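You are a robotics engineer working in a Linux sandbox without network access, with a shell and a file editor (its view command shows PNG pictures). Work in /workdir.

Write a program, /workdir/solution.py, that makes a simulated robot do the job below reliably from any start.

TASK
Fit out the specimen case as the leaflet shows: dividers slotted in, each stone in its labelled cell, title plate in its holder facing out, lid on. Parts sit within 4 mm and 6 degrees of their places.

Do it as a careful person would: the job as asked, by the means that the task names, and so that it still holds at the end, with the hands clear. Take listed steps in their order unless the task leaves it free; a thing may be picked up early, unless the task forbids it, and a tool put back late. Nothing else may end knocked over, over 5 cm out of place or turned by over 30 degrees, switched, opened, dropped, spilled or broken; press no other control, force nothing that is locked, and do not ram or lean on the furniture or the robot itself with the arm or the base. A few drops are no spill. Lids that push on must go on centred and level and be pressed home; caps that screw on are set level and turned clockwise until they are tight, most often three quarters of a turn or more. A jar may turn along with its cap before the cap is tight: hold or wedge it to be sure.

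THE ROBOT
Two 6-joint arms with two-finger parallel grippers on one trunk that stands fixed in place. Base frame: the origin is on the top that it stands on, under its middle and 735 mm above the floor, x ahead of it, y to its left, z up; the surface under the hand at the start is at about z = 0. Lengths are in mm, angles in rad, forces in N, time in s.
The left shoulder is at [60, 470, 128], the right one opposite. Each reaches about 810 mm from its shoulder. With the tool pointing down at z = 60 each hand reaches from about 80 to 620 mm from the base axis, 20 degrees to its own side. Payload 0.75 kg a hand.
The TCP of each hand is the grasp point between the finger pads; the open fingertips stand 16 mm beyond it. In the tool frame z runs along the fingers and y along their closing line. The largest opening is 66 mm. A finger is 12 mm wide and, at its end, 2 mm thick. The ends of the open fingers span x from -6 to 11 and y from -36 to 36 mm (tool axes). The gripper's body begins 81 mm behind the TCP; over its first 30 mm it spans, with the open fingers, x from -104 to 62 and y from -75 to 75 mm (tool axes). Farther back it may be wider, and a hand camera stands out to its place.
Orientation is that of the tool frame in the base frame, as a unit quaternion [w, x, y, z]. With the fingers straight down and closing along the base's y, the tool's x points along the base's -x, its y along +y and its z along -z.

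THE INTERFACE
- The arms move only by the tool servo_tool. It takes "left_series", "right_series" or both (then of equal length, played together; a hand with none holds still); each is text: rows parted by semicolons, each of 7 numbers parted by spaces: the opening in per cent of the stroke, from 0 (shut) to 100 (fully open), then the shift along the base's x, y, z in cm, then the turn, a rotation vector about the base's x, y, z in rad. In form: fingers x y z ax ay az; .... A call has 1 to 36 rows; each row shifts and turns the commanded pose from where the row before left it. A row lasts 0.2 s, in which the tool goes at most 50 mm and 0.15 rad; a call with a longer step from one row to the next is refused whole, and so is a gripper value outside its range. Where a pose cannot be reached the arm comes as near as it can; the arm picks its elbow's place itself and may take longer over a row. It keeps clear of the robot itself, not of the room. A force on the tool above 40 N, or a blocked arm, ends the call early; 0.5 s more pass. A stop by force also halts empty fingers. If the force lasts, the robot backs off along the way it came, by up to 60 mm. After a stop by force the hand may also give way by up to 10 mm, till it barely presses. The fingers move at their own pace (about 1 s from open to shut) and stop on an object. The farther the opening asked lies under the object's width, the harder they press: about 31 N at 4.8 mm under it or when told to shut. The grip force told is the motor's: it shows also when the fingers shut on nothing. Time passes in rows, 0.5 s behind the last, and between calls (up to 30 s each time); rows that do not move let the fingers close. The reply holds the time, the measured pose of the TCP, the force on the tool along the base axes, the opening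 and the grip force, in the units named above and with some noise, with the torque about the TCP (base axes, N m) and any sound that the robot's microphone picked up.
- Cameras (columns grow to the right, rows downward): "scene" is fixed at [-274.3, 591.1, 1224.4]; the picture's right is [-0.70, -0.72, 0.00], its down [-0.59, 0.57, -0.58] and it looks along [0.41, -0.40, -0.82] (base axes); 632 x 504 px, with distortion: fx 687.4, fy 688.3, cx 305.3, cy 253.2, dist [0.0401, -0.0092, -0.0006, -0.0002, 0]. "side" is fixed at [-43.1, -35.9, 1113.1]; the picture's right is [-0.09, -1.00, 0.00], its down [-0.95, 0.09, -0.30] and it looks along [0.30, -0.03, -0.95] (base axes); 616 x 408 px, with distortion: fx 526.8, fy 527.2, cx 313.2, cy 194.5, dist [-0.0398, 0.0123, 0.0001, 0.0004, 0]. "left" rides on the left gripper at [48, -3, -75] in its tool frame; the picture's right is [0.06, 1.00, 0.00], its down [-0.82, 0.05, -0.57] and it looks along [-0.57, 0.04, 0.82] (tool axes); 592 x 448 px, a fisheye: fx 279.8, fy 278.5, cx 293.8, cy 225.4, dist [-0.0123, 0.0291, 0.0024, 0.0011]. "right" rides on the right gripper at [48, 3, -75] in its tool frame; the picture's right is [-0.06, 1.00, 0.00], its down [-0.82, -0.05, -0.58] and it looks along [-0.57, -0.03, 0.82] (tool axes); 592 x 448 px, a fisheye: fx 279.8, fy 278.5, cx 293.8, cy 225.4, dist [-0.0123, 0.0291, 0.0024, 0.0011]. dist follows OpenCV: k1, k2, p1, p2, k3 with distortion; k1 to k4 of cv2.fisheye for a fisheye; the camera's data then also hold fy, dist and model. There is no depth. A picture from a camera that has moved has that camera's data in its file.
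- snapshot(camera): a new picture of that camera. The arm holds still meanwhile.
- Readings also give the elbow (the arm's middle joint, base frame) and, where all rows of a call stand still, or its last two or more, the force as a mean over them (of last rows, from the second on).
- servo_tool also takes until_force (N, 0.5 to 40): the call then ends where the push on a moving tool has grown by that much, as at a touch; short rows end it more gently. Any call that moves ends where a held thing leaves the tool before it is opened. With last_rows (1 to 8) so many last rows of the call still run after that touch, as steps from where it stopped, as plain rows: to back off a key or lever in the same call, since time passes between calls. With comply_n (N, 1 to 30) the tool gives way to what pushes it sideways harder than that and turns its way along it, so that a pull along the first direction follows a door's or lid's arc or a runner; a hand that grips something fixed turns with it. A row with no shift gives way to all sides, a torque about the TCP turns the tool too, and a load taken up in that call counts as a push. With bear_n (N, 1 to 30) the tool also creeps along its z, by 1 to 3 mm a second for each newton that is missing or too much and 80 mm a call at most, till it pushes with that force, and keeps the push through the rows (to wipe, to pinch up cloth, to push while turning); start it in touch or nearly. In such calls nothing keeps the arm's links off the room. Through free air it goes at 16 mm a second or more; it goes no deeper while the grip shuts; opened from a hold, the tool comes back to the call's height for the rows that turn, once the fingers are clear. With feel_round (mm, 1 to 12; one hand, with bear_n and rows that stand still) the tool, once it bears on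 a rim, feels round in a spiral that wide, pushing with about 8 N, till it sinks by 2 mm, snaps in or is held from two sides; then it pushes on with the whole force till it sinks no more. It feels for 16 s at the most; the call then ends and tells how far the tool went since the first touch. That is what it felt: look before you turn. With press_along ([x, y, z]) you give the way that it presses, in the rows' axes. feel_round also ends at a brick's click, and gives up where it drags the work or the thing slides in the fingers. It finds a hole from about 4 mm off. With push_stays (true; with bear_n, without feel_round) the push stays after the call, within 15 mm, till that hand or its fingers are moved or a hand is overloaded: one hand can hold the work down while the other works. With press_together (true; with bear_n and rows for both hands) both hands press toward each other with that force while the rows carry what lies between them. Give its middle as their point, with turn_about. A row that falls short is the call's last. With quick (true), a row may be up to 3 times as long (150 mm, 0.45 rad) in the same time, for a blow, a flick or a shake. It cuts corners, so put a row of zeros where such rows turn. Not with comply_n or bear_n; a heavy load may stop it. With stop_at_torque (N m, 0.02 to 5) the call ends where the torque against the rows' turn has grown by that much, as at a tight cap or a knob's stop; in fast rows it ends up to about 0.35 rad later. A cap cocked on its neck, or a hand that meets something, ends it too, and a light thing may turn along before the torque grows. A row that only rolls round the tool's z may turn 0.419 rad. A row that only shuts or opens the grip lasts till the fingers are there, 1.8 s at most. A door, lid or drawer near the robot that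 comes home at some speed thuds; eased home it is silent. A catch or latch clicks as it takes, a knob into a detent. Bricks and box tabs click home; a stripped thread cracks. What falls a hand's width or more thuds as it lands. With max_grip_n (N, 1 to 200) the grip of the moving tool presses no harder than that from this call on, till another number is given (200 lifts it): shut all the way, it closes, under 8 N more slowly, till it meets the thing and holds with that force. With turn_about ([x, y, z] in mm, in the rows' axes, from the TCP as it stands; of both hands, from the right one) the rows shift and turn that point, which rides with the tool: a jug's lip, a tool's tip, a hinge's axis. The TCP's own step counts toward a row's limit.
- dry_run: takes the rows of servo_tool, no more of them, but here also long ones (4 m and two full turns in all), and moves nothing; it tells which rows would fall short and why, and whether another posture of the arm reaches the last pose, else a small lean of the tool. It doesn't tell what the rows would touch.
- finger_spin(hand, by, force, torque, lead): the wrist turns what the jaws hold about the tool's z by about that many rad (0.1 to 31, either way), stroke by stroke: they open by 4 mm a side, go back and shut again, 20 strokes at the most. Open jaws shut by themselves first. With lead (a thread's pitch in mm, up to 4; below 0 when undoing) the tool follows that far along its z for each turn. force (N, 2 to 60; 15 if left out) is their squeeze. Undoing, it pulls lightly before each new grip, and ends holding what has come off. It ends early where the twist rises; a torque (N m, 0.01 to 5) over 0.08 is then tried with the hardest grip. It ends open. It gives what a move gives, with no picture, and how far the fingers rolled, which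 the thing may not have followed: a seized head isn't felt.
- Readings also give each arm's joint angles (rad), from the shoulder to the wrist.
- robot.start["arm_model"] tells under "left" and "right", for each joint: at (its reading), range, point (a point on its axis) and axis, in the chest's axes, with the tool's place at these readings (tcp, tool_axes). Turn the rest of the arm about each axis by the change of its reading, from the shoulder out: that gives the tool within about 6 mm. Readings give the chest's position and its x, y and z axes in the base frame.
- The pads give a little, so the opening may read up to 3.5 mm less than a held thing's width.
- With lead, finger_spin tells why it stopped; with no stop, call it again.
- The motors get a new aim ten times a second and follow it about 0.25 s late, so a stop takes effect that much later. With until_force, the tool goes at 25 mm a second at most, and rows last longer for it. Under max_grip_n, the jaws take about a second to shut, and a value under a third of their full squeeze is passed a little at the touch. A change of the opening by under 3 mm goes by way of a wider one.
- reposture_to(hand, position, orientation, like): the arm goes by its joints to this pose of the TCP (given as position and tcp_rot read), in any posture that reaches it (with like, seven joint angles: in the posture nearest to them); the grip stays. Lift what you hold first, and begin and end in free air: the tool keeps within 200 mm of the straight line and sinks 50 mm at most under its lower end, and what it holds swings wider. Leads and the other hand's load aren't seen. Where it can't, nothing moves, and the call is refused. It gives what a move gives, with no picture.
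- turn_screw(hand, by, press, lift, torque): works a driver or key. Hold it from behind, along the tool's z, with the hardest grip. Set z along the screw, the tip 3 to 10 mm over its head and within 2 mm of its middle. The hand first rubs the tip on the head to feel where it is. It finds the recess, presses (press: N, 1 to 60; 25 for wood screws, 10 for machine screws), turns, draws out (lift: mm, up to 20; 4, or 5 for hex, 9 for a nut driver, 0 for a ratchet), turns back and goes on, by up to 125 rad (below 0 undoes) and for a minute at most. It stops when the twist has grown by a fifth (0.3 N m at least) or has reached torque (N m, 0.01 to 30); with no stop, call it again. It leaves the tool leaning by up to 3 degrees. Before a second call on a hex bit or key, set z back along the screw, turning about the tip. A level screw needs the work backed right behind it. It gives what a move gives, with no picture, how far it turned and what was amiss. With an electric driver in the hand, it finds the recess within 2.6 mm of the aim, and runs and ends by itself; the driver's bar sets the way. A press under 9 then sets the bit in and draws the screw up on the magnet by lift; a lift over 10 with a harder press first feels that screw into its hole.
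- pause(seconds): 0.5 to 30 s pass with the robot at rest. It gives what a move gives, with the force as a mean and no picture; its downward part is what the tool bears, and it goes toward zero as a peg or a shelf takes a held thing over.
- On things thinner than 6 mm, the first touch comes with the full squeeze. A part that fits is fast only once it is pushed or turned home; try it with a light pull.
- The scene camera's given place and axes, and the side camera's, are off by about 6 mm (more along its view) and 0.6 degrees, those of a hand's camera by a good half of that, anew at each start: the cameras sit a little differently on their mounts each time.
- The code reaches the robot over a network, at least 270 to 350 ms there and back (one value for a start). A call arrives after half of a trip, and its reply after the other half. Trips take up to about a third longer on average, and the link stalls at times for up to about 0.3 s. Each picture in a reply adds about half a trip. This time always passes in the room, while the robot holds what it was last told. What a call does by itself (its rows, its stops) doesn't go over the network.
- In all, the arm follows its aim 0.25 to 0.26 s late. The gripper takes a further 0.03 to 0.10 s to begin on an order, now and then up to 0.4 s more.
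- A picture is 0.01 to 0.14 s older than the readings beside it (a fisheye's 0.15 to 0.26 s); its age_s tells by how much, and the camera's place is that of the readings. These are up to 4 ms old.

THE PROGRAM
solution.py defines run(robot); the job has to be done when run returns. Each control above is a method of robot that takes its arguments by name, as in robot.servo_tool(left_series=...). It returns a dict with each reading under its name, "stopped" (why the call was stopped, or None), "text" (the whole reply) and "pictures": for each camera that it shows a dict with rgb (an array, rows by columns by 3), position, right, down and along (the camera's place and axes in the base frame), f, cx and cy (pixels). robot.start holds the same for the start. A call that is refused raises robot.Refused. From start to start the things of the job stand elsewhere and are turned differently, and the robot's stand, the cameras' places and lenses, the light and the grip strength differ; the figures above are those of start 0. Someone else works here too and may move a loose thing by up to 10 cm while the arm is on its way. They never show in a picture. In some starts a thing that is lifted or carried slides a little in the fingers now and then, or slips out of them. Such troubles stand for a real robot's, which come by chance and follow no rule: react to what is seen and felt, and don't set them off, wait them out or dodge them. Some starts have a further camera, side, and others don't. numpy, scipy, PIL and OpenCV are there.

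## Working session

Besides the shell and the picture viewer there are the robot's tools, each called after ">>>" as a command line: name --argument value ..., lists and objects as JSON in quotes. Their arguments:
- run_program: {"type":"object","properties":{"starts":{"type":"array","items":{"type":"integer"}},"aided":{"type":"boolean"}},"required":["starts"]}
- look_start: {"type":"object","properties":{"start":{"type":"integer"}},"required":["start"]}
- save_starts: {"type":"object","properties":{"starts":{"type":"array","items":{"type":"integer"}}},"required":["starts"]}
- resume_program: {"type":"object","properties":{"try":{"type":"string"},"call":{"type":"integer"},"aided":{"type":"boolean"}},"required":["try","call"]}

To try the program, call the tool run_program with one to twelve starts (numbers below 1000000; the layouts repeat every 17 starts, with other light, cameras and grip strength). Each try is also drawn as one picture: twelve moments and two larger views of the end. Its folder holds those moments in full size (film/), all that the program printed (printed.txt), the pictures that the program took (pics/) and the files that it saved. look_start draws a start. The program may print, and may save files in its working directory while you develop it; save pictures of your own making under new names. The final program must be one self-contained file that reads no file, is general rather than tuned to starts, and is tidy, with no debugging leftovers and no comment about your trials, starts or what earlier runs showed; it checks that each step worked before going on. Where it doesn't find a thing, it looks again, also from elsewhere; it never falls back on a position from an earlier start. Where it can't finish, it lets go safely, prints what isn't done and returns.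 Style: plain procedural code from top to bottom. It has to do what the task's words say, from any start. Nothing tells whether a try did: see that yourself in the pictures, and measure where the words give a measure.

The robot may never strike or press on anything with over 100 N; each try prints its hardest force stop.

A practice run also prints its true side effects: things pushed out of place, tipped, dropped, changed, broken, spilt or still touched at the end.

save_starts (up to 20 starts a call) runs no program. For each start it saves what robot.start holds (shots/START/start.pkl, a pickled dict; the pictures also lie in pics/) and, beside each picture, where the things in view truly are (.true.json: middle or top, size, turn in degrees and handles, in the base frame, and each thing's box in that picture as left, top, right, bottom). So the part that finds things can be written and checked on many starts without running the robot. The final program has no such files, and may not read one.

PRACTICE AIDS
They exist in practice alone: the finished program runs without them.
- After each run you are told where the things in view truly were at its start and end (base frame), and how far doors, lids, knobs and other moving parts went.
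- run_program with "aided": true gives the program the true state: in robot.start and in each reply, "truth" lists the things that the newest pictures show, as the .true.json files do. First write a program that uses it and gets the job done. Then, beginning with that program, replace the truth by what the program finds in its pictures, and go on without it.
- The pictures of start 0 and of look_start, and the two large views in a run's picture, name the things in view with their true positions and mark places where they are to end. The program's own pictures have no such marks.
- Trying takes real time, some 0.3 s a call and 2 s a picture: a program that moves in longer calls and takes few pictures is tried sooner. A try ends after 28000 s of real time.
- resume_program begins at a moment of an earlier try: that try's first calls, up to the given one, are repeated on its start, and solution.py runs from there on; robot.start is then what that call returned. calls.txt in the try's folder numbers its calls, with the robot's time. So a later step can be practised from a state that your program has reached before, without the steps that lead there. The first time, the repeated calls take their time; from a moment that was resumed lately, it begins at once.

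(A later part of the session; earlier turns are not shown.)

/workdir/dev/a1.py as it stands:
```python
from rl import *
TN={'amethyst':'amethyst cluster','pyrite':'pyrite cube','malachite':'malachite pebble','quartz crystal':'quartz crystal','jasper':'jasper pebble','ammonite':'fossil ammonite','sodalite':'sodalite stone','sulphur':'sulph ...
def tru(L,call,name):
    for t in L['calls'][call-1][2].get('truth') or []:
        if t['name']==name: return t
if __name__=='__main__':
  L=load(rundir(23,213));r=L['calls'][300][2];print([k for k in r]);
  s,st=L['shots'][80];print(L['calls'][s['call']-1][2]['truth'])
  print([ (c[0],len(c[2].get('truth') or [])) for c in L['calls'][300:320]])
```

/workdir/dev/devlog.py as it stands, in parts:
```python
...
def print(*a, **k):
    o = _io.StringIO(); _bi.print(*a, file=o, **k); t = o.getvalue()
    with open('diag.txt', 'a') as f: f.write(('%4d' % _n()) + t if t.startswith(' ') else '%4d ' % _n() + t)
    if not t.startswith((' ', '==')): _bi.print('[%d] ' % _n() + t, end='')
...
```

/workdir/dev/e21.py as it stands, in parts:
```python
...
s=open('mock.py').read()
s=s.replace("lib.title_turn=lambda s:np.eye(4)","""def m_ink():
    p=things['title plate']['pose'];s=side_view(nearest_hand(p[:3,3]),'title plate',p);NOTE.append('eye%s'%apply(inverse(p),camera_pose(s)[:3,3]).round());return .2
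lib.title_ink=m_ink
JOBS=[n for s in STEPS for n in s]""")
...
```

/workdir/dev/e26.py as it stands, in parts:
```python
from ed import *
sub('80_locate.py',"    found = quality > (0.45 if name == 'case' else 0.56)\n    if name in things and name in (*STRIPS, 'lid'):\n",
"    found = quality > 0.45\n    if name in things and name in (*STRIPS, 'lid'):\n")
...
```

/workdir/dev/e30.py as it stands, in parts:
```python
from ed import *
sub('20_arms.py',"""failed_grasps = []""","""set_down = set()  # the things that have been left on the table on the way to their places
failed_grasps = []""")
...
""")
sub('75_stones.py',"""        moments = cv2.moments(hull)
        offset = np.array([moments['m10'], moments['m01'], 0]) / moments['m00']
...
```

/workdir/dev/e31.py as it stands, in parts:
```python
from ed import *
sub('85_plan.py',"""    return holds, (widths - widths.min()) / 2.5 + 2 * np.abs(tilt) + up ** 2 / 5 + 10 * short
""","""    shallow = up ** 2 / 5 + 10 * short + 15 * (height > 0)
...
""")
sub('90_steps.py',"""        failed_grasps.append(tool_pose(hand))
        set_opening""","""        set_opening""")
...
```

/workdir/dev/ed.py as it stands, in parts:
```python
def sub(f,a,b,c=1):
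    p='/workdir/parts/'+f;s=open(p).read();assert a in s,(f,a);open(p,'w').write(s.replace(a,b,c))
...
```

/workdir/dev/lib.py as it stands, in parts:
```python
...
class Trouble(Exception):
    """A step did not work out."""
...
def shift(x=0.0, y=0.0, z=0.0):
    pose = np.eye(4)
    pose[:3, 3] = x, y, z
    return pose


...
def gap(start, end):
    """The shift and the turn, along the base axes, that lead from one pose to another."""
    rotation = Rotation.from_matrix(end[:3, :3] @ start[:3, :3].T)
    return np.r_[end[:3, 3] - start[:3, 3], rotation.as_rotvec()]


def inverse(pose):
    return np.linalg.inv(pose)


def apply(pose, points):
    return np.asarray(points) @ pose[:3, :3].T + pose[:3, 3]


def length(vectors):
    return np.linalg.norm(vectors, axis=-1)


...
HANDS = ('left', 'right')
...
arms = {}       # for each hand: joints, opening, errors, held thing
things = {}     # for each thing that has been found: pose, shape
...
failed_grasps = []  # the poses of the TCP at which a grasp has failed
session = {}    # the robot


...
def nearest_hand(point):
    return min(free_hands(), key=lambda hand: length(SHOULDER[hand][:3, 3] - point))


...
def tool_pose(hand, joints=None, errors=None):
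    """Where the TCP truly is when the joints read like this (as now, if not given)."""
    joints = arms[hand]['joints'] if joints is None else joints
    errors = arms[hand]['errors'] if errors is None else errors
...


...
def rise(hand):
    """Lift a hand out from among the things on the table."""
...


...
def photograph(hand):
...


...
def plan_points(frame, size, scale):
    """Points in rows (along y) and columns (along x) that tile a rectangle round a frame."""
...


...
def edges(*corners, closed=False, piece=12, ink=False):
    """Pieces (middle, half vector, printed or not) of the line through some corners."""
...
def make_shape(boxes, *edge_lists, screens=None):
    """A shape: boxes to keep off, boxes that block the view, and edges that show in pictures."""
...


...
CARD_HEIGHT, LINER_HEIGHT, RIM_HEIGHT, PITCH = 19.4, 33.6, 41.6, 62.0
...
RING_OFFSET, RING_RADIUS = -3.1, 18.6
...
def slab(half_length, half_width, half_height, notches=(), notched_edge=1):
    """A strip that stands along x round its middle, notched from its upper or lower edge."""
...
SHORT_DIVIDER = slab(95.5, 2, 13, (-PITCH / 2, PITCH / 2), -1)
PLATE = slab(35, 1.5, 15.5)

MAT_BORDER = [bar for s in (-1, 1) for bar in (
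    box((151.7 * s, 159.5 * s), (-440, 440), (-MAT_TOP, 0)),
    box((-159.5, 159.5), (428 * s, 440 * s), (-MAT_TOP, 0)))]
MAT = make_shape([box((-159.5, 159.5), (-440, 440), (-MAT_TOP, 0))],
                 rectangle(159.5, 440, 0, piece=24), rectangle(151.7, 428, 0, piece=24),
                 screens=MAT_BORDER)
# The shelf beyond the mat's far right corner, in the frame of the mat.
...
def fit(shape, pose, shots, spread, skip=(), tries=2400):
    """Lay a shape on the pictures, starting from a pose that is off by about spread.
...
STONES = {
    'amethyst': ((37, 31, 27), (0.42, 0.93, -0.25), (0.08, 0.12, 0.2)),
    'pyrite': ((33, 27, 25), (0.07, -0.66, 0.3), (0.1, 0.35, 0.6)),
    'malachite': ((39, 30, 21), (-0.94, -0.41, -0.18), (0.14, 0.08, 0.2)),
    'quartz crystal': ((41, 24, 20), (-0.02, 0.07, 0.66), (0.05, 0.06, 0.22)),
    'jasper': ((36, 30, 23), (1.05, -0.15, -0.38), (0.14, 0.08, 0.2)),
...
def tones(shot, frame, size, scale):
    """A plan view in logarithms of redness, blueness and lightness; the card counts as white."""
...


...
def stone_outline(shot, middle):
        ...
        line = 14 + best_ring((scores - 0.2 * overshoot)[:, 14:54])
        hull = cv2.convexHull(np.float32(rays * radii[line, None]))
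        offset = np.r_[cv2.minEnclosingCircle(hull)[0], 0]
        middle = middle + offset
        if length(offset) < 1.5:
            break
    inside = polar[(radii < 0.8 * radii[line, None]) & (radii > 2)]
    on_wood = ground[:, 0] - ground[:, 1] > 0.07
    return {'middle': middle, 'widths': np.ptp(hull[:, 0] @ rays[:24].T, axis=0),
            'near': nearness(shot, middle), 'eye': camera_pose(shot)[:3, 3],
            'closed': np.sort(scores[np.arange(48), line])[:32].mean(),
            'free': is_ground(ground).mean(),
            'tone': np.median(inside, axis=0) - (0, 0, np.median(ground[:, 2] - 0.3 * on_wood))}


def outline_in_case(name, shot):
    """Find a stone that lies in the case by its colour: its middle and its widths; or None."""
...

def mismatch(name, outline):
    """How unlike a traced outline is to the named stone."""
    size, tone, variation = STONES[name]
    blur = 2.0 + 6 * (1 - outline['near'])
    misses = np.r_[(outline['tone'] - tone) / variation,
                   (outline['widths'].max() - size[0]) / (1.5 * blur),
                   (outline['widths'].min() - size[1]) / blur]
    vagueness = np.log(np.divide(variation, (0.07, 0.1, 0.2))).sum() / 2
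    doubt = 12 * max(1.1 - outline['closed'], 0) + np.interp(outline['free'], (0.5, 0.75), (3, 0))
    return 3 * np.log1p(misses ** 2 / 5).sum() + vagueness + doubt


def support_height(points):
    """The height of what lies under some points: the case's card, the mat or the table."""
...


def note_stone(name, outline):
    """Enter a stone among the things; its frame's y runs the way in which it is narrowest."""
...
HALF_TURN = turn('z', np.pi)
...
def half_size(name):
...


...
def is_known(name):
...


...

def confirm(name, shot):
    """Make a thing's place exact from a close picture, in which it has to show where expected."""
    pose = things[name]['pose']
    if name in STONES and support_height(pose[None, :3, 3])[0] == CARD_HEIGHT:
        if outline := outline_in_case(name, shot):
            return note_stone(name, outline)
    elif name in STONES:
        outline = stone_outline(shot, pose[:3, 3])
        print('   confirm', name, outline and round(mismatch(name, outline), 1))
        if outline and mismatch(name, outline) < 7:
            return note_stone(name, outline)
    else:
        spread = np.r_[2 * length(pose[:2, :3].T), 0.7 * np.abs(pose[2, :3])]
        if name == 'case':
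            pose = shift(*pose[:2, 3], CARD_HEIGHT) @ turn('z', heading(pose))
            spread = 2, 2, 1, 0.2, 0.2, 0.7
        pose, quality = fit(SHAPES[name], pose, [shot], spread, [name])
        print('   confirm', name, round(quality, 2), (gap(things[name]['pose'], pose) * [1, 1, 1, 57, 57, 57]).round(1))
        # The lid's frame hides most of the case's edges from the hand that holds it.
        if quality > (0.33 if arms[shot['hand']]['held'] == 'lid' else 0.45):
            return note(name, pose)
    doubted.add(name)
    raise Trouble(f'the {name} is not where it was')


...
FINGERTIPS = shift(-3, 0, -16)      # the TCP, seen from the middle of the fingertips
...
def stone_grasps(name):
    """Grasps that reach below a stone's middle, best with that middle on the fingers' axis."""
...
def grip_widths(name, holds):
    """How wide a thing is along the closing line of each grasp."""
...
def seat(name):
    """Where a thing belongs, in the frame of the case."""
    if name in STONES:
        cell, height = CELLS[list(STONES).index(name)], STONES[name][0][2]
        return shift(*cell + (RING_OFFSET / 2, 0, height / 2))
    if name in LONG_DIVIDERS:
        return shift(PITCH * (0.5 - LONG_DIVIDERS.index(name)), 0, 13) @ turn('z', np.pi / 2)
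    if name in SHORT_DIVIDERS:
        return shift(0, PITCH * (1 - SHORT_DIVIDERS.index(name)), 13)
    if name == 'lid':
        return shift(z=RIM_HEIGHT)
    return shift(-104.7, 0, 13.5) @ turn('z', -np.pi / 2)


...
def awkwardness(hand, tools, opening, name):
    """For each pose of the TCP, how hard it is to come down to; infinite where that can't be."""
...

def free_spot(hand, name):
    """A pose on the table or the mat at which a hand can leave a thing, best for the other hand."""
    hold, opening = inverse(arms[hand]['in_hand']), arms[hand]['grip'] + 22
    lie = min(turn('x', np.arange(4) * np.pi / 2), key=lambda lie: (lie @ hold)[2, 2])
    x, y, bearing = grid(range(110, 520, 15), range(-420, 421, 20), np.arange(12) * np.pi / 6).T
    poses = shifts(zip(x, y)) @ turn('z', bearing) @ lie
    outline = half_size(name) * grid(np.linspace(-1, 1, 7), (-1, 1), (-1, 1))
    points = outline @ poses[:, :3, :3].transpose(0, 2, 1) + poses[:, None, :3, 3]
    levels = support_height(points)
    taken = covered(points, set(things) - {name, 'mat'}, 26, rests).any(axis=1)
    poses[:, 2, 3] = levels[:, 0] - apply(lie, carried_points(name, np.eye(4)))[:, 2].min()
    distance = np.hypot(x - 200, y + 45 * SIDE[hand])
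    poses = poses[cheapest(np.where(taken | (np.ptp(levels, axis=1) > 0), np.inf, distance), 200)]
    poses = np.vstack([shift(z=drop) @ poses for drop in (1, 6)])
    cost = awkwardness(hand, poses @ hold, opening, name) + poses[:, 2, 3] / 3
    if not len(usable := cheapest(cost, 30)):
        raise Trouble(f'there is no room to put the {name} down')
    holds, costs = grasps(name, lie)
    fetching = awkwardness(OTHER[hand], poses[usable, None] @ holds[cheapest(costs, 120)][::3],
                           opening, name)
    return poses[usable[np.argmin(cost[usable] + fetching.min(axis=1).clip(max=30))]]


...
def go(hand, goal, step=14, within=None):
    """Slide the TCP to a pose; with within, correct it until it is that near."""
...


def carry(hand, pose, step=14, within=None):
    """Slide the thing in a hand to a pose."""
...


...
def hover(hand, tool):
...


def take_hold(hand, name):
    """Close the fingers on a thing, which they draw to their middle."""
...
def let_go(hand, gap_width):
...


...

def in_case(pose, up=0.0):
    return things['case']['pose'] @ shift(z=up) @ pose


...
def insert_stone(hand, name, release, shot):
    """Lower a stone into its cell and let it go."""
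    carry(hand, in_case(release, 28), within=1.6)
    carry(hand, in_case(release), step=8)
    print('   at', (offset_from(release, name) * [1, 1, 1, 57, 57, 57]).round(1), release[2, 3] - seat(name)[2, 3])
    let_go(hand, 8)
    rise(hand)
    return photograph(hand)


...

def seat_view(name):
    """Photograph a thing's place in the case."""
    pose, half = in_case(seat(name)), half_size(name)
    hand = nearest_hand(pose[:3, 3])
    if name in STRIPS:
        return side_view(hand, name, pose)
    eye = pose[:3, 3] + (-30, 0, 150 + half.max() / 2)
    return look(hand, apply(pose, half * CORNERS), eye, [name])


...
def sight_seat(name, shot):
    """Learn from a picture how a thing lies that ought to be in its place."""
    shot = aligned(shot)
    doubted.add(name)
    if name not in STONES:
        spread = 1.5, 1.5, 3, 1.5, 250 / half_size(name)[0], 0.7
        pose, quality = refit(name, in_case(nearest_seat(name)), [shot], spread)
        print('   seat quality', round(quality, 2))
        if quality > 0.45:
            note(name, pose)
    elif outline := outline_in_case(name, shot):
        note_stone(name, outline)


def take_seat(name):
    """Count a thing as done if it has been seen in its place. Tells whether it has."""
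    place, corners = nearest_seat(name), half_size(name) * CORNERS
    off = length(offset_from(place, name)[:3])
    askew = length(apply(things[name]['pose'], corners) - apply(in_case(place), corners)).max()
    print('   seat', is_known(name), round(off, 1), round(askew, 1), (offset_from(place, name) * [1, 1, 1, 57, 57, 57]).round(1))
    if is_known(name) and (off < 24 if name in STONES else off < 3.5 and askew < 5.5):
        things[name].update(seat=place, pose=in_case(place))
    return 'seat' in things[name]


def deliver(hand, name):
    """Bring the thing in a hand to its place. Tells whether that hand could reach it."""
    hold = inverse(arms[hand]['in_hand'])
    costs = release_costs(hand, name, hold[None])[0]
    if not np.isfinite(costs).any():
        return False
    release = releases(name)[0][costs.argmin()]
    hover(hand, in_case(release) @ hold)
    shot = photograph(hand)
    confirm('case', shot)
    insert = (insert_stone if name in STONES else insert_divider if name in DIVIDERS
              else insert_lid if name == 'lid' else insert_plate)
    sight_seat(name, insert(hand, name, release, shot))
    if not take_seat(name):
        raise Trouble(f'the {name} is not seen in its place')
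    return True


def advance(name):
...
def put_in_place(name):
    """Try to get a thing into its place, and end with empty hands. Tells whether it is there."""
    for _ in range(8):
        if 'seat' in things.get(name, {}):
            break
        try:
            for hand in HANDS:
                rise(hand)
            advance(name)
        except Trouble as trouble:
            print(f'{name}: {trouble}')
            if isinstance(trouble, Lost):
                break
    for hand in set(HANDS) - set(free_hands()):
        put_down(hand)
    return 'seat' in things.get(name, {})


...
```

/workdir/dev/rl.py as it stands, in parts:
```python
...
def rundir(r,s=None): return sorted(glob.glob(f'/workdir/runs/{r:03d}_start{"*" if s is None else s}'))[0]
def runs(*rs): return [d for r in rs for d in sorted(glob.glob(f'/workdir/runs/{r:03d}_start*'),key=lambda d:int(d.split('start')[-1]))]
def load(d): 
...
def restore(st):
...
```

```bash
cd /workdir; cat parts/40_pictures.py; cat dev/a2.py dev/a3.py dev/a8.py dev/a9.py dev/rl.py dev/devlog.py dev/build.py; ls runs | tail -30
```

```text
# --------------------------------------------------------------------------
# Pictures from the hand cameras
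# --------------------------------------------------------------------------

# The angle from the tool's axis at which the fingers leave the picture free.
BEST_SIGHT = np.radians(12)


def camera_pose(shot, errors=None):
    """Where the camera truly was when it took a picture."""
    hand = shot['hand']
    errors = arms[hand]['errors'] if errors is None else errors
    tool = shot['correction'] @ tool_pose(hand, shot['joints'], errors)
    return tool @ to_pose(errors[12:]) @ CAMERA_MOUNT[hand]


def project(shot, points):
    """Pixels of points given in the camera's frame."""
    radius = np.hypot(points[..., 0], points[..., 1]) + 1e-9
    angle = np.minimum(np.arctan2(radius, points[..., 2]), 1.5)
    scale = angle * np.polyval(np.r_[shot['dist'][::-1], 1], angle ** 2) / radius
    return points[..., :2] * scale[..., None] * shot['focal'] + shot['centre']


def sample(image, pixels, interpolation=cv2.INTER_LINEAR):
    pixels = pixels.astype(np.float32)
    return cv2.remap(image, pixels[..., 0], pixels[..., 1], interpolation)


def photograph(hand):
    picture = session['robot'].snapshot(camera=hand)['pictures'][hand]
    return {'hand': hand, 'joints': arms[hand]['joints'], 'rgb': np.array(picture['rgb']),
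            'focal': np.array([picture['f'], picture['fy']]), 'dist': np.array(picture['dist']),
            'centre': np.array([picture['cx'], picture['cy']]), 'correction': np.eye(4),
            'arms': {name: (arm['joints'], arm['width']) for name, arm in arms.items()}}


def cover(mask, shot, points, border):
    """Clear the pixels of a mask that lie within the outline of some points of the room."""
    points = apply(inverse(camera_pose(shot)), points)
    if (ahead := points[:, 2] > 0).any():
        outline = cv2.convexHull(np.int32(project(shot, points[ahead])))
        cv2.fillConvexPoly(mask, outline, 0)
        cv2.polylines(mask, [outline], True, 0, border)


def open_view(shot):
    """Mask of the pixels in which the robot is not in its own way."""
    if 'open' in shot:
        return shot['open']
    mask = shot['open'] = np.zeros(shot['rgb'].shape[:2], np.uint8)
    cv2.circle(mask, np.int32(shot['centre']).tolist(), int(1.1 * shot['focal'][0]), 1, -1)
    cv2.rectangle(mask, (0, 0), (mask.shape[1] - 1, mask.shape[0] - 1), 0, 4)
    for hand, (joints, width) in shot['arms'].items():
        tool = tool_pose(hand, joints)
        for side in (-1, 1):
            finger = apply(tool, finger_points(width, side))
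            for first in range(0, len(finger) - 6, 6):
                cover(mask, shot, finger[first:first + 12], 5)
            carriage = grid((-35, 30), side * (width / 2 + np.array([8, 36])), (-50, -74))
            cover(mask, shot, apply(tool, carriage), 5)
        middles, radii = arm_balls(hand, joints, hand_balls(width))
        count = 12 if hand == shot['hand'] else len(radii)
        depths = apply(inverse(camera_pose(shot)), middles[0])[:, 2]
        for middle, radius, depth in zip(middles[0, -count:], radii[-count:], depths[-count:]):
            if 0 < radius < 2 * depth:
                cover(mask, shot, middle + CORNERS * radius * 0.63, 1)
    return mask


def without(shot, names):
    """The picture with these things painted over."""
    keep = np.ones(shot['rgb'].shape[:2], np.float32)
    for thing in (things[name] for name in names):
        for part in thing['shape']['screens']:
            along = np.eye(3)[part[3:].argmax()] * part[3:].max()
            for share in np.linspace(-7 / 8, 7 / 8, 8):
                piece = part[:3] + share * along + CORNERS * (part[3:] - 7 / 8 * along)
                cover(keep, shot, apply(thing['pose'], piece), 6)
    fill = (cv2.GaussianBlur(shot['rgb'] * keep[..., None], (0, 0), 10)
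            / (cv2.GaussianBlur(keep, (0, 0), 10)[..., None] + 1e-4))
    share = np.minimum(2 * cv2.GaussianBlur(1 - keep, (0, 0), 2), 1)[..., None]
    return shot | {'rgb': np.uint8(shot['rgb'] * (1 - share) + fill * share)}


def plan_points(frame, size, scale):
    """Points in rows (along y) and columns (along x) that tile a rectangle round a frame."""
    x, y = np.meshgrid(*[(np.arange(round(side / scale)) + 0.5) * scale - side / 2
                         for side in size])
    return apply(frame, np.dstack([x, y, 0 * x]))


def plan_view(shot, frame, size, scale):
    """The picture as it falls on a rectangle in the frame's xy plane, and where it is valid."""
    columns, rows = (round(side / scale) for side in size)
    coarse = 4 if columns % 4 == rows % 4 == 0 and columns > 200 else 1
    pixels = project(shot, plan_points(inverse(camera_pose(shot)) @ frame, size, scale * coarse))
    pixels = cv2.resize(np.float32(pixels), (columns, rows))
    valid = sample(open_view(shot), pixels, cv2.INTER_NEAREST) > 0
    return sample(shot['rgb'], pixels).astype(np.float32), valid


def behind(eye, points, boxes, shrink):
    """Which points are hidden from the eye by one of the boxes."""
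    rays = (points - eye)[:, None] + 1e-9
    half = np.maximum(boxes[:, 3:] - shrink, 0.1)
    one, two = (boxes[:, :3] - half - eye) / rays, (boxes[:, :3] + half - eye) / rays
    enter, leave = np.minimum(one, two).max(axis=-1), np.maximum(one, two).min(axis=-1)
    return ((enter < leave) & (enter < 1) & (leave > 0)).any(axis=1)


def hidden(eye, points, skip=()):
    """Which points of the room a known thing hides from the eye."""
    blocked = behind(eye, points, FIXTURES, 0)
    for name, thing in things.items():
        if name not in skip and name not in doubted:
            back = inverse(thing['pose'])
            blocked |= behind(apply(back, eye), apply(back, points), thing['shape']['screens'], 0.3)
    return blocked


def view_pose(hand, target, bearing, slant, distance):
    """The tool pose whose camera looks at the target along a bearing, slanted from the plumb."""
    sight = shift(*target) @ turn('z', bearing) @ turn('y', -np.asarray(slant))
    return (sight @ shift(z=distance) @ turn('y', BEST_SIGHT) @ POINTING_DOWN
            @ shift(*-CAMERA_MOUNT[hand][:3, 3]))


def behind_arm(hand, eye, points):
    """Which points an arm hides from the eye."""
    middles, radii = arm_balls(hand, arms[hand]['joints'], hand_balls(arms[hand]['width']))
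    rays, middles = (points - eye)[:, None], middles[0] - eye
    along = np.clip((rays * middles).sum(axis=2) / length(rays) ** 2, 0, 1)
    return (length(along[..., None] * rays - middles) < radii + 5).any(axis=1)


def look(hand, points, eye, skip=()):
    """Photograph some points from as near to the wished place as the arm can safely get."""
    points, other = np.atleast_2d(points), OTHER[hand]
    target, busy = points.mean(axis=0), bool(arms[other]['held'])
    arms[hand]['opening'] = 0 if arms[hand]['held'] else FULL_OPENING
    choices = grid(np.radians(range(0, 360, 15)), np.radians(range(-10, 70, 10)))
    tools = np.vstack([view_pose(hand, target, *choices.T, length(eye - target) * factor)
                       for factor in (1, 1.25, 1.6, 2)])
    joints = joints_for(hand, tools)
    reachable = joint_margin(joints) > 0.02
    joints, eyes = joints[reachable], (tools @ CAMERA_MOUNT[hand])[reachable, :3, 3]
    cost = length(eyes - eye) + 8 * np.abs(joints - arms[hand]['joints']).sum(axis=1)
    views = []
    for index in np.argsort(cost):
        if len(views) < 25 and clearance(hand, joints[index], other_arm=busy)[0] > 24:
            unseen = hidden(eyes[index], points, skip)
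            unseen |= busy & behind_arm(other, eyes[index], points)
            views.append((cost[index] + 400 * unseen.mean(), index))
    for _, index in sorted(views)[:6]:
        if not busy and behind_arm(other, eyes[index], points).any():
            rest(other)
        if not busy or free_path(hand, joints[index]) is not None:
            travel(hand, joints[index])
            return photograph(hand)
    raise Trouble(f'the {hand} camera cannot get a view')


from a1 import *
import sys
def truecase(L,call):
    t=tru(L,call,'specimen case');R=turn('z',np.radians(t['yaw']+90));return shift(*t['centre'][:2],19.4)@R@shift(3.1)
rows=[]
for d in runs(*map(int,sys.argv[1:])):
    L=load(d);S=L['shots']
    for i,(s,st) in enumerate(S[:-1]):
        h=s['hand'];name=st['arms'][h]['held']
        if name not in TN or S[i+1][1]['arms'][h]['held']: continue
        post=S[i+1][0]['call'];j=i-1;restore(S[j][1]);pre=getshot(L,j)
        try: confirm(name,pre)
        except Trouble: continue
        T=lambda c:np.array(tru(L,c,TN[name])['centre'])
        prepose=things[name]['pose'];ptool=tool_pose(h)
        def flat(tool):
            y=tool[:3,1]*(1,1,0);y/=length(y);return np.array([np.cross(y,(0,0,-1)),y,(0,0,1)])
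        e_pre=flat(ptool)@(T(pre['call'])-prepose[:3,3])
        restore(st);tool=tool_pose(h);F=flat(tool)
        e_hand=F@(T(s['call'])-things[name]['pose'][:3,3])
        C=truecase(L,post);aim=apply(C,seat(name)[:3,3])
        case_err=F@(in_case(seat(name))[:3,3]-aim)
        readings(L,post-3);e_arm=F@((tool_pose(h)@arms[h]['in_hand'])[:3,3]-in_case(seat(name))[:3,3])
        rel_=[F@(T(c)-aim) for c in (post-3,post-2,post-1)]
        restore(S[i+1][1]);sh=getshot(L,i+1);sight_seat(name,sh);est=F@(things[name]['pose'][:3,3]-in_case(seat(name))[:3,3])
        yaw=np.radians(tru(L,post,TN[name])['yaw']);B=turn('z',yaw)[:3,:3].T@F.T
        tilt=np.degrees(np.arcsin(tool[2,0]))
        rows.append(dict(d=d,name=name,i=i,pre=e_pre,hand=e_hand,case=case_err,arm=e_arm,rel=rel_,est=est,B=B,tilt=tilt,F=F,C=C))
pickle.dump(rows,open('a2.pkl','wb'))
A=lambda k:np.array([r[k] for r in rows])
for k in ('pre','hand','case','arm'): print(k,'mean',A(k).mean(0),'sd',A(k).std(0))
for k in range(3): print('rel',k,A('rel')[:,k].mean(0),A('rel')[:,k].std(0))
print('release move',(A('rel')[:,2]-A('rel')[:,0]).std(0),'est err',(A('est')-A('rel')[:,2]).mean(0),(A('est')-A('rel')[:,2]).std(0))
for n in TN:
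    R=[r for r in rows if r['name']==n]
    f=lambda g:np.array([(r['B']@g(r))[:2] for r in R])
    print('%-15s'%n,len(R),'body frame: pre',f(lambda r:r['pre']).mean(0),f(lambda r:r['pre']).std(0),'final',f(lambda r:r['rel'][2]).mean(0),f(lambda r:r['rel'][2]).std(0),'est',f(lambda r:r['rel'][2]-r['est']).mean(0),f(lambda r:r['rel'][2]-r['est']).std(0))
for r in rows:
    if length(r['rel'][2][:2])>3.2: print(r['d'][-3:],r['name'],r['i'],'tilt %.0f'%r['tilt'],'pre',r['pre'][:2].round(1),'hand',r['hand'].round(1),'arm',r['arm'].round(1),'rel',r['rel'][0].round(1),r['rel'][1][:2].round(1),r['rel'][2][:2].round(1),'est',r['est'][:2].round(1))
from a1 import *
import sys
data=[]
def truecase(L,call):
    t=tru(L,call,'specimen case');R=turn('z',np.radians(t['yaw']+90));return shift(*t['centre'][:2],19.4)@R@shift(3.1)
for d in runs(*map(int,sys.argv[1:])):
    L=load(d);S=L['shots']
    for i,(s,st) in enumerate(S[:-1]):
        h=s['hand'];name=st['arms'][h]['held']
        if name not in STONES or S[i+1][1]['arms'][h]['held'] or S[i+1][0]['hand']!=h: continue
        restore(S[i+1][1]);sh=getshot(L,i+1);post=sh['call']
        if length(offset_from(seat(name),name)[:2])>10: continue
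        try: sh=aligned(sh)
        except Trouble: continue
        t=name in TN and L['calls'][post-1][2].get('truth') and tru(L,post,TN[name])
        if t:
            C=truecase(L,post);t=np.r_[apply(inverse(C),np.array(t['centre']))[:2],np.radians(t['yaw'])-heading(C)]
        sh.pop('open',None)
        data.append(dict(tag=d[-3:],name=name,shot=sh,st=S[i+1][1],true=t if t is not False else None))
pickle.dump(data,open('a3_%s.pkl'%sys.argv[1],'wb'))
cols={}
for r in data:
    restore(r['st']);n=r['name'];cell=CELLS[list(STONES).index(n)]
    F=in_case(shift(*cell+(0,0,STONES[n][0][2]/2)))
    im=plan_view(r['shot'],F,(64,64),.4)[0];im=np.uint8(255*(im/255).clip(0,1)**.6)
    if r['true'] is not None:
        P=plan_points(F,(64,64),.4);q=apply(inverse(things['case']['pose']),P.reshape(-1,3))[:,:2]
        k=np.unravel_index(length(q-r['true'][:2]).argmin(),P.shape[:2]);cv2.drawMarker(im,(int(k[1]),int(k[0])),(0,255,255),0,9)
    cols.setdefault(r['tag'],{})[n]=im
u.save('a',u.grid([c.get(n,np.zeros((160,160,3),np.uint8)) for c in cols.values() for n in STONES],12))
from a4 import *
rng=np.random.default_rng(0);res=[]
for r in data[:96]:
    restore(r['st']);n=r['name'];h=r['shot']['hand']
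    a=rng.uniform(0,6.28);off=4.5
    yaw=things[n]['pose'].copy();yaw[:3,3]=0
    things[n]['pose']=shift(off*np.cos(a),off*np.sin(a),0)@shift(*in_case(seat(n))[:3,3])@yaw
    holds,costs=stone_grasps(n);w=grip_widths(n,holds);out=[]
    for extra,lift in ((9,0),(6,0),(6,3),(6,6)):
        best=np.inf
        for op in np.arange(w.min(),w.max()+2,2)+extra:
            ok=(op-w>=extra-.01)&(op-w<extra+2)
            if ok.any(): best=min(best,(costs[ok]+awkwardness(h,shift(z=lift)@things[n]['pose']@holds[ok],op,n)).min())
        out.append(best)
    res.append((n,out))
for n in STONES: 
    A=np.array([o for m,o in res if m==n]);print('%-15s'%n,np.isfinite(A).mean(0),np.median(A,0).round())
from rl import *
import re
for d in runs(16,17,18,19,23):
    if not os.path.exists(d+'/diag.txt'): continue
    lines=open(d+'/diag.txt').read().splitlines();L=None
    for k,l in enumerate(lines):
        if 'slipped' in l and not (d.endswith('127') and 'quartz' in l):
            c=int(l[:4]);L=L or load(d);r=L['calls'][c-1]
            name=l[5:].split(':')[0]
            st=[st for s,st in L['shots'] if s['call']<=c][-1];restore(st)
            nxt=[st2['things'].get(name,{}).get('pose') for s,st2 in L['shots'] if s['call']>c and name not in st2['doubted']]
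            inv=inverse(things['case']['pose'])
            print(d[-12:],c,name,'from',apply(inv,things[name]['pose'][:3,3]).round(),'to',apply(inv,nxt[0][:3,3]).round() if nxt else None, [x[0][:5] for x in L['calls'][c-8:c]].count('servo'))
"""offline access to a run's log"""
import pickle,glob,os,copy,time,json,numpy as np,cv2,u,lib
from lib import *
np.set_printoptions(suppress=True,linewidth=220,precision=2)
def rundir(r,s=None): return sorted(glob.glob(f'/workdir/runs/{r:03d}_start{"*" if s is None else s}'))[0]
def runs(*rs): return [d for r in rs for d in sorted(glob.glob(f'/workdir/runs/{r:03d}_start*'),key=lambda d:int(d.split('start')[-1]))]
def load(d): 
    L=pickle.load(open(d+'/log.pkl','rb'));L['dir']=d;L['files']=sorted((f for f in glob.glob(d+'/pics/*t.png') if not os.path.basename(f).startswith('000_')),key=lambda f:int(os.path.basename(f).split('_')[0]));assert len(L['files'])>=len(L['shots']);return L
def restore(st):
    st=copy.deepcopy(st);st['things']={k.replace('sea urchin','fossil urchin'):v for k,v in st['things'].items()}
    for k,v in (('arms',arms),('things',things),('session',session)): v.clear();v.update(st[k])
    doubted.clear();doubted.update(st.get('doubted',()));rests[:]=st.get('rests',[]);failed_grasps[:]=st.get('failed',[])
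def getshot(L,i):
    s=dict(L['shots'][i][0]);s.pop('open',None);s.setdefault('correction',np.eye(4));s['rgb']=cv2.imread(L['files'][i])[...,::-1].copy();return s
def shot_at(L,call): return [i for i,(s,_) in enumerate(L['shots']) if s['call']==call][0]
def at(L,name): restore([m for m in L['marks'] if m[0]==name][0][2])
def draw(shot,items,k=1,gam=.7):
    im=(255*(shot['rgb']/255.)**gam).astype(np.uint8)
    if k!=1: im=cv2.resize(im,None,fx=k,fy=k,interpolation=cv2.INTER_CUBIC)
    cam=camera_pose(shot)
    for shape,pose,col in items:
        e=shape['edges'];ok=~behind(apply(inverse(pose),cam[:3,3]),e[:,:3],shape['screens'],.3)
        for a,b in zip(*[(project(shot,apply(inverse(cam)@pose,e[ok,:3]+s*e[ok,3:6]*.7))+.5)*k-.5 for s in (-1,1)]):
            cv2.line(im,np.int32(a*16).tolist(),np.int32(b*16).tolist(),col,1,cv2.LINE_AA,4)
    return im
def rel(a,b): return gap(np.eye(4),inverse(a)@b)*[1,1,1,57.3,57.3,57.3]
def vec(T): return rel(np.eye(4),T)
def readings(L,c):
    take_readings(L['calls'][c-1][2])
# ---- development wrapper ----
import pickle as _pk, copy as _cp, time as _tm, traceback as _tb
np.set_printoptions(suppress=True, linewidth=200, precision=2)
LOG = dict(calls=[], shots=[], marks=[], notes=[])
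import builtins as _bi, io as _io
def print(*a, **k):
    o = _io.StringIO(); _bi.print(*a, file=o, **k); t = o.getvalue()
    with open('diag.txt', 'a') as f: f.write(('%4d' % _n()) + t if t.startswith(' ') else '%4d ' % _n() + t)
    if not t.startswith((' ', '==')): _bi.print('[%d] ' % _n() + t, end='')
class _Proxy:
    def __init__(s, r): s._r = r; s.start = r.start; s.Refused = r.Refused
    def __getattr__(s, n):
        f = getattr(s._r, n)
        def call(**k):
            r = f(**k)
            LOG['calls'].append((n, k, {a: b for a, b in r.items() if a != 'pictures'}))
            if r.get('stopped'): print('   [%d] stopped: %s' % (_n(), r['stopped']))
            t = r.get('text', '')
            for line in t.splitlines():
                if any(w in line.lower() for w in ('reach', 'sound', 'heard', 'thud', 'click')): print('   [%d] %s' % (_n(), line[:200]))
            return r
        return call
_BASE = [0]
def _n(): return _BASE[0] + len(LOG['calls'])
def _state(): return _cp.deepcopy(dict(arms=arms, doubted=doubted, rests=rests, failed=failed_grasps, things={k: {a: b for a, b in v.items() if a != 'shots'} for k, v in things.items()}, session={k: v for k, v in session.items() if k not in ('robot', 'shots')}))
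def mark(name): LOG['marks'].append((name, _n(), _state())); print('== [%d] %s  (cpu %.0f)' % (_n(), name, _tm.process_time())); _dump()
def _dump(): _pk.dump(LOG, open('log.pkl', 'wb'))
_photo = photograph
def photograph(hand):
    s = _photo(hand); s['call'] = _n()
    LOG['shots'].append(({k: v for k, v in s.items() if k != 'rgb'}, _state()))
    return s
_run = run
def run(robot):
    LOG['start'] = {a: b for a, b in robot.start.items() if a != 'pictures'}
    try: _run(_Proxy(robot))
    except Exception: print(_tb.format_exc())
    finally: mark('end')
"""build.py [final | lib | extra files...] -> ../solution.py from parts; also lib.py for offline use"""
import sys,glob,re
src=''.join(open(f).read() for f in sorted(glob.glob('/workdir/parts/*.py')))
open('/workdir/dev/lib.py','w').write(src)
clean=re.sub(r"(?m)^ *print\('   .*\n",'',src).rstrip()+'\n'
open('/workdir/dev/clean.py','w').write(clean)
if sys.argv[1:]==['final']: open('/workdir/solution.py','w').write(clean)
elif sys.argv[1:]!=['lib']:
    open('/workdir/solution.py','w').write(src.rstrip()+'\n'+''.join('\n\n'+open(f).read() for f in sys.argv[1:]))
020_start25
020_start8
021_start200
021_start201
021_start202
021_start203
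021_start204
021_start205
021_start206
021_start207
021_start208
021_start209
022_start210
022_start211
022_start212
022_start213
022_start214
022_start215
022_start216
022_start217
022_start218
022_start219
023_start207
023_start210
023_start212
023_start213
023_start214
023_start215
023_start217
023_start218
```

```bash
cd /workdir; cat dev/ed.py; cp -r parts parts_e32; cat > dev/e33.py <<'EOF'
from ed import *
sub('20_arms.py',"session = {}    # the robot\n","nudged = []     # the name of a stone for each time that it was shifted in its cell\nsession = {}    # the robot\n")
sub('45_shapes.py',"PLATE = slab(35, 1.5, 15.5)\n",'''PLATE = slab(35, 1.5, 15.5)

# The quartz crystal is a six-sided prism with a point; these are its four upper edges.
CRYSTAL_EDGES = (11.5, 0), (5.75, 10), (-5.75, 10), (-11.5, 0)
CRYSTAL = make_shape(
    [(-7, 0, 0, 14.5, 5.75, 10)], edges(*[(-21.5, y, z) for y, z in CRYSTAL_EDGES], piece=4),
    *[edges((-21.5, y, z), (7, y, z), (21.5, 0, 0), piece=5) for y, z in CRYSTAL_EDGES])
''')
sub('75_stones.py','''def mismatch(name, outline):''','''def widths_of(points):
    """How wide a set of points is in each of 24 level directions."""
    angles = np.arange(24) * np.pi / 24
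    return np.ptp(points[:, :2] @ [np.cos(angles), np.sin(angles)], axis=0)


def cut_out(name, shot):
    """Part a stone's own colours from those round it: its middle and its widths."""
    (long, wide, _), middle = STONES[name][0], things[name]['pose'][:3, 3]
    points = plan_points(shift(*middle), (64, 64), 0.5)
    away = length(points - middle)
    view = cv2.GaussianBlur(tones(shot, shift(*middle), (64, 64), 0.5)[0], (0, 0), 1)
    image = np.uint8((128 + (view - view[away < 8].mean(axis=0)) * (220, 180, 75)).clip(0, 255))
    mask = np.uint8(np.select([away < wide / 2 - 4, away < wide / 2, away < long / 2 + 5],
                              [cv2.GC_FGD, cv2.GC_PR_FGD, cv2.GC_PR_BGD], cv2.GC_BGD))
    cv2.grabCut(image, mask, None, None, None, 3, cv2.GC_INIT_WITH_MASK)
    inside = np.float32(points[cv2.morphologyEx(mask & 1, cv2.MORPH_OPEN, np.ones((5, 5))) > 0, :2])
    return {'middle': np.r_[(inside.mean(axis=0) + cv2.minEnclosingCircle(inside)[0]) / 2, middle[2]],
            'widths': widths_of(inside).clip(wide - 3, long + 2)}


def mismatch(name, outline):''')
sub('75_stones.py',"'widths': np.ptp(hull[:, 0] @ rays[:24].T, axis=0),","'widths': widths_of(hull[:, 0]),")
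sub('80_locate.py','''def confirm(name, shot):''','''def sight_stone(name, outline, shot):
    """Enter a stone from a close picture, more exactly than its outline alone tells."""
    note_stone(name, outline)
    pose = things[name]['pose']
    if name == 'quartz crystal':
        starts = [pose @ way @ shift(along) for way in (np.eye(4), HALF_TURN) for along in (0, 5)]
        pose, quality = max((fit(CRYSTAL, start, [shot], (3, 1.5, 0.3, 0.1, 0.1, 6), [name], 800)
                             for start in starts), key=lambda found: found[1])
        print('   crystal', round(quality, 2))
        if quality > 0.5:
            widths = widths_of(apply(pose, CRYSTAL['edges'][:, :3])) + 1
            return note_stone(name, outline | {'middle': pose[:3, 3], 'widths': widths})
    if lies_in_case(name):
        note_stone(name, outline | cut_out(name, shot))


def lies_in_case(name):
    return support_height(things[name]['pose'][None, :3, 3])[0] == CARD_HEIGHT


def confirm(name, shot):''')
sub('80_locate.py','''    if name in STONES and support_height(pose[None, :3, 3])[0] == CARD_HEIGHT:
        if outline := outline_in_case(name, shot):
            return note_stone(name, outline)''','''    if name in STONES and lies_in_case(name):
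        if outline := outline_in_case(name, shot):
            return sight_stone(name, outline, shot)''')
sub('80_locate.py','''        if outline and mismatch(name, outline) < 7:
            return note_stone(name, outline)''','''        if outline and mismatch(name, outline) < 7:
            return sight_stone(name, outline, shot)''')
sub('85_plan.py',"shift(*cell + (RING_OFFSET / 2, 0, height / 2))","shift(*cell + (0, 0, height / 2))")
sub('85_plan.py','''def free_spot(hand, name):''','''def choose_nudge(name, way):
    """The hand, grasp and opening with which to shift a stone by this way in its cell."""
    holds, costs = stone_grasps(name)
    widths, pose, options = grip_widths(name, holds), things[name]['pose'], []
    for hand, up, step in itertools.product(HANDS, (0, 3, 6), np.unique(np.ceil(widths / 2))):
        some, opening = np.ceil(widths / 2) == step, 2 * step + 5
        raised = shift(z=up) @ holds[some]
        total = costs[some] + 2 * up + sum(awkwardness(hand, place @ raised, opening, name)
                                           for place in (pose, shift(*way) @ pose))
        options.append((total.min(), hand, raised[total.argmin()], opening))
    cost, *nudge = min(options, key=lambda option: option[0])
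    print('   nudge', nudge[0], round(cost, 1), nudge[2], (nudge[1] @ inverse(FINGERTIPS))[:3, 3].round(1))
    if np.isinf(cost):
        raise Trouble(f'there is no room for the fingers beside the {name}')
    return nudge


def free_spot(hand, name):''')
sub('90_steps.py','''    let_go(hand, 8)
    rise(hand)
    return photograph(hand)
''','''    let_go(hand, 8)
    rise(hand)
    return seat_view(name, hand)
''')
sub('90_steps.py','''def seat_view(name):
    """Photograph a thing's place in the case."""
    pose, half = in_case(seat(name)), half_size(name)
    hand = nearest_hand(pose[:3, 3])
''','''def seat_view(name, hand=None):
    """Photograph a thing's place in the case."""
    pose, half = in_case(seat(name)), half_size(name)
    hand = hand or nearest_hand(pose[:3, 3])
''')
sub('90_steps.py','''    elif outline := outline_in_case(name, shot):
        note_stone(name, outline)


def take_seat(name):
    """Count a thing as done if it has been seen in its place. Tells whether it has."""
''','''    elif outline := outline_in_case(name, shot):
        sight_stone(name, outline, shot)


def centre_stone(name):
    """Slide a stone that lies in its cell, but off the middle, to that middle."""
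    while is_known(name) and nudged.count(name) < 3:
        lie = inverse(things['case']['pose']) @ things[name]['pose']
        way = (in_case(seat(name)) - in_case(lie))[:2, 3]
        print('   off middle', (lie - seat(name))[:2, 3].round(1))
        if not 2.7 < length(way) < IN_CELL:
            return
        nudged.append(name)
        hand, hold, opening = choose_nudge(name, way)
        arms[hand]['opening'] = opening
        hover(hand, in_case(lie) @ hold)
        confirm('case', photograph(hand))
        things[name]['pose'] = in_case(lie)
        go(hand, in_case(lie, 20) @ hold, within=1.0)
        go(hand, in_case(lie) @ hold, step=8)
        print('   at nudge', (gap(in_case(lie) @ hold, tool_pose(hand)) * [1, 1, 1, 57, 57, 57]).round(1))
        take_hold(hand, name)
        carry(hand, shift(*way, 1) @ in_case(lie), within=1.0)
        let_go(hand, 7)
        rise(hand)
        sight_seat(name, seat_view(name, hand))


def take_seat(name):
    """Count a thing as done if it has been seen in its place. Tells whether it has."""
    if name in STONES:
        centre_stone(name)
''')
sub('90_steps.py',"(off < 24 if name in STONES else","(off < IN_CELL if name in STONES else")
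sub('90_steps.py','''def in_case(pose, up=0.0):''','''IN_CELL = 24.0      # a stone that is this near to the middle of its cell lies within its walls


def in_case(pose, up=0.0):''')
sub('90_steps.py',"    for _ in range(8):\n        if 'seat'","    for _ in range(10):\n        if 'seat'")
EOF
cd dev; python e33.py && python build.py lib && awk 'length>100' clean.py; grep -n "def shift" -A6 lib.py
```

```text
def sub(f,a,b,c=1):
    p='/workdir/parts/'+f;s=open(p).read();assert a in s,(f,a);open(p,'w').write(s.replace(a,b,c))
def between(f,a,b,new):
    p='/workdir/parts/'+f;s=open(p).read();i=s.index(a);j=s.index(b,i) if b else len(s);open(p,'w').write(s[:i]+new+s[j:])
    return {'middle': np.r_[(inside.mean(axis=0) + cv2.minEnclosingCircle(inside)[0]) / 2, middle[2]],
35:def shift(x=0.0, y=0.0, z=0.0):
36-    pose = np.eye(4)
37-    pose[:3, 3] = x, y, z
38-    return pose
39-
40-
41:def shifts(places):
42-    return np.array([shift(*place) for place in places])
43-
44-
45-def turn(axis, angle):
46-    angle = np.asarray(angle, float)
47-    pose = np.tile(np.eye(4), angle.shape + (1, 1))
```

```bash
cd /workdir/dev; cat > e34.py <<'EOF'
from ed import *
sub('75_stones.py','''    return {'middle': np.r_[(inside.mean(axis=0) + cv2.minEnclosingCircle(inside)[0]) / 2, middle[2]],
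            'widths': widths_of(inside).clip(wide - 3, long + 2)}''','''    centre = (inside.mean(axis=0) + cv2.minEnclosingCircle(inside)[0]) / 2
    return {'middle': np.r_[centre, middle[2]], 'widths': widths_of(inside).clip(wide - 3, long + 2)}'''.replace("'middle': np.r_[centre, middle[2]], 'widths'","'middle': np.r_[centre, middle[2]],\n            'widths'"))
EOF
python e34.py; python build.py lib; awk 'length>100' clean.py
cat > b1.py <<'EOF'
from a1 import *
import sys,lib,time
lib.print=lambda *a,**k:None
data=[r for k in sys.argv[1:] for r in pickle.load(open('a3_%s.pkl'%k,'rb'))]
E={};W={};N={};T=[];rng=np.random.default_rng(0)
for k,r in enumerate(data):
    restore(r['st']);n=r['name'];sh=dict(r['shot'])
    o=outline_in_case(n,sh);t0=time.process_time();sight_stone(n,o,sh);t1=time.process_time()
    q=apply(inverse(things['case']['pose']),things[n]['pose'][:3,3])[:2]
    if r['true'] is not None: E.setdefault(n,[]).append(r['true'][:2]-q)
    W.setdefault(n,[]).append((things[n]['widths'].max(),things[n]['widths'].min()))
    if k%2 or k>200: pass
    a=rng.uniform(0,6.28);off=4.5*np.array([np.cos(a),np.sin(a)])
    things[n]['pose'][:2,3]=in_case(seat(n))[:2,3]+off
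    try:
        h,hold,op=choose_nudge(n,-off);tip=(hold@inverse(FINGERTIPS))
        N.setdefault(n,[]).append((tip[2,3],op-grip_widths(n,hold),grip_widths(n,hold)-things[n]['widths'].min(),np.degrees(np.arcsin(abs(hold[2,0])))))
    except Trouble: N.setdefault(n,[]).append((np.nan,)*4)
    T.append((t1-t0,time.process_time()-t1))
for n in STONES:
    e=np.array(E.get(n,[[0,0]]));print('%-15s'%n,e.mean(0).round(1),e.std(0).round(1),length(e).max().round(1),'W',np.mean(W[n],0).round(),np.std(W[n],0).round(1),STONES[n][0],'nudge',np.isnan(N[n]).mean(),np.nanmean(N[n],0).round(1),np.nanmax(N[n],0).round(1))
print(np.mean(T,0),np.max(T,0))
EOF
OMP_NUM_THREADS=1 python b1.py 23
```

```text
amethyst        [1.2 0.4] [0.9 1.1] 2.6 W [36. 28.] [0.8 0. ] (37, 31, 27) nudge 0.0 [-3.1  5.   0.7  3. ] [-1.6  5.1  5.9 12. ]
pyrite          [-0.  -0.4] [1.8 1.6] 3.5 W [35. 27.] [0.4 0.9] (33, 27, 25) nudge 0.0 [-2.9  5.6  0.8  6. ] [ 2.   6.5  6.1 24.1]
malachite       [0.4 0.1] [0.6 1.2] 2.6 W [39. 27.] [1.  0.2] (39, 30, 21) nudge 0.0 [-1.4  6.   0.1 10.5] [ 3.1  6.7  0.7 24.1]
quartz crystal  [0.3 0. ] [0.6 0.3] 1.6 W [44. 25.] [0.  0.3] (41, 24, 20) nudge 0.0 [ 1.5  6.3  1.2 15. ] [ 6.4  6.8  5.4 24.1]
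jasper          [0.2 0.3] [0.6 0.7] 1.7 W [35. 27.] [1. 0.] (36, 30, 23) nudge 0.0 [-3.4  5.9  0.6  1.5] [-0.4  6.   5.  12. ]
ammonite        [0.1 0.2] [0.6 0.4] 1.2 W [40. 37.] [0.5 0.4] (39, 37, 16) nudge 0.0 [5.6 5.9 0.6 4.5] [ 7.5  6.8  2.4 12. ]
sodalite        [ 0.4 -0.2] [0.7 0.9] 1.7 W [36. 28.] [1.1 0.3] (36, 31, 25) nudge 0.0 [-4.   5.3  0.   6. ] [-1.   6.7  0.  12. ]
sulphur         [0.5 1. ] [0.6 1. ] 2.7 W [37. 29.] [0.4 1. ] (35, 31, 26) nudge 0.0 [-3.9  5.7  0.1  1.5] [-1.3  6.5  0.5 12. ]
obsidian        [0.2 0.4] [0.4 0.7] 2.0 W [35. 25.] [1.7 0. ] (36, 28, 22) nudge 0.0 [-0.2  6.   0.   4.5] [-0.2  6.   0.  12. ]
rose quartz     [-0.8 -0.4] [1.6 1.2] 5.0 W [36. 27.] [2.  0.3] (35, 30, 25) nudge 0.0 [-4.8  5.6  1.   1.5] [-4.   6.4  5.  12. ]
fossil urchin   [0. 0.] [0. 0.] 0.0 W [39. 35.] [1.  0.7] (38, 36, 22) nudge 0.0 [2.1 5.7 0.9 6. ] [ 5.8  6.2  5.5 12. ]
carnelian       [0. 0.] [0. 0.] 0.0 W [37. 24.] [1.2 0.1] (38, 27, 21) nudge 0.0 [-2.1  5.2  0.6  3. ] [ 3.1  5.6  1.7 12. ]
[0.03 0.24] [0.08 0.36]
```

```bash
cd /workdir/dev; cat > b2.py <<'EOF'
from a1 import *
import re
L=load(rundir(23,213))
seen={}
for c in L['calls']:
    for t in c[2].get('truth') or []: seen.setdefault(t['name'],t.get('size'))
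print({k:v for k,v in seen.items() if k in TN.values()})
G={}
for d in runs(17,18,19,23):
    for m in re.finditer(r'grip (left|right) (.*) ([\d.]+) ([\d.]+)\n',open(d+'/diag.txt').read()):
        G.setdefault(m[2],[]).append((float(m[3]),float(m[4])))
for n in STONES:
    if n in G: g=np.array(G[n]);print(n,len(g),np.percentile(g[:,0],(10,50,90)),np.percentile(g[:,1],(10,50,90)))
rows=pickle.load(open('a2.pkl','rb'))
for n in TN: print(n,np.sort([length(r['rel'][2][:2]) for r in rows if r['name']==n]).round(1))
EOF
OMP_NUM_THREADS=1 python b2.py
```

```text
{'amethyst cluster': [36.0, 30.0, 27.0], 'pyrite cube': [26.0, 24.0, 25.0], 'malachite pebble': [38.0, 29.0, 21.0], 'quartz crystal': [43.0, 23.0, 20.0], 'jasper pebble': [34.0, 28.0, 23.0], 'fossil ammonite': [38.0, 37.0, 16.0], 'sodalite stone': [35.0, 30.0, 25.0], 'sulphur lump': [33.0, 30.0, 26.0], 'obsidian stone': [38.0, 27.0, 22.0], 'rose quartz': [32.0, 30.0, 25.0]}
amethyst 68 [29.5 29.9 30.9] [27.97 28.1  28.4 ]
pyrite 54 [25.89 27.7  31.34] [22.03 22.6  27.27]
malachite 41 [29.5 30.  31.1] [27.4 27.6 27.9]
quartz crystal 53 [23.44 24.2  25.28] [16.68 21.5  21.78]
jasper 65 [28.5  29.   30.34] [26.2  26.4  27.06]
ammonite 60 [38.3  38.5  39.82] [35.9 36.2 36.7]
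sodalite 40 [29.39 29.5  31.5 ] [26.9  27.05 28.68]
sulphur 42 [30.5  31.   31.99] [28.41 29.1  29.69]
obsidian 56 [25.1  26.1  27.85] [24.6 24.8 25.3]
rose quartz 39 [28.08 29.   31.92] [26.98 28.1  29.96]
fossil urchin 29 [34.32 35.   36.06] [34.3 34.5 34.6]
carnelian 39 [25.1 26.1 38. ] [23.18 23.4  35.3 ]
amethyst [0.2 1.1 2.  2.1 3.2 3.3 4.2 7.2]
pyrite [ 1.1  1.1  1.1  1.5  2.1  2.4  3.4 10.9]
malachite [0.4 0.6 0.8 1.1 1.1 1.2 1.4 1.6]
quartz crystal [0.2 1.1 2.1 3.5 4.3 5.  5.  6.2]
jasper [0.6 1.  1.4 1.8 1.9 2.1 2.4 2.6]
ammonite [1.1 1.4 1.4 1.4 1.8 1.8 2.3 3.7]
sodalite [1.1 1.2 1.4 2.  2.5 3.4 4.  4.8]
sulphur [0.8 0.9 1.1 1.1 1.1 1.3 2.4 3.4]
obsidian [0.1 0.6 1.1 1.1 1.8 1.8 2.5 3. ]
rose quartz [0.2 0.4 1.1 1.1 1.1 1.8 2.2 4.3]
```

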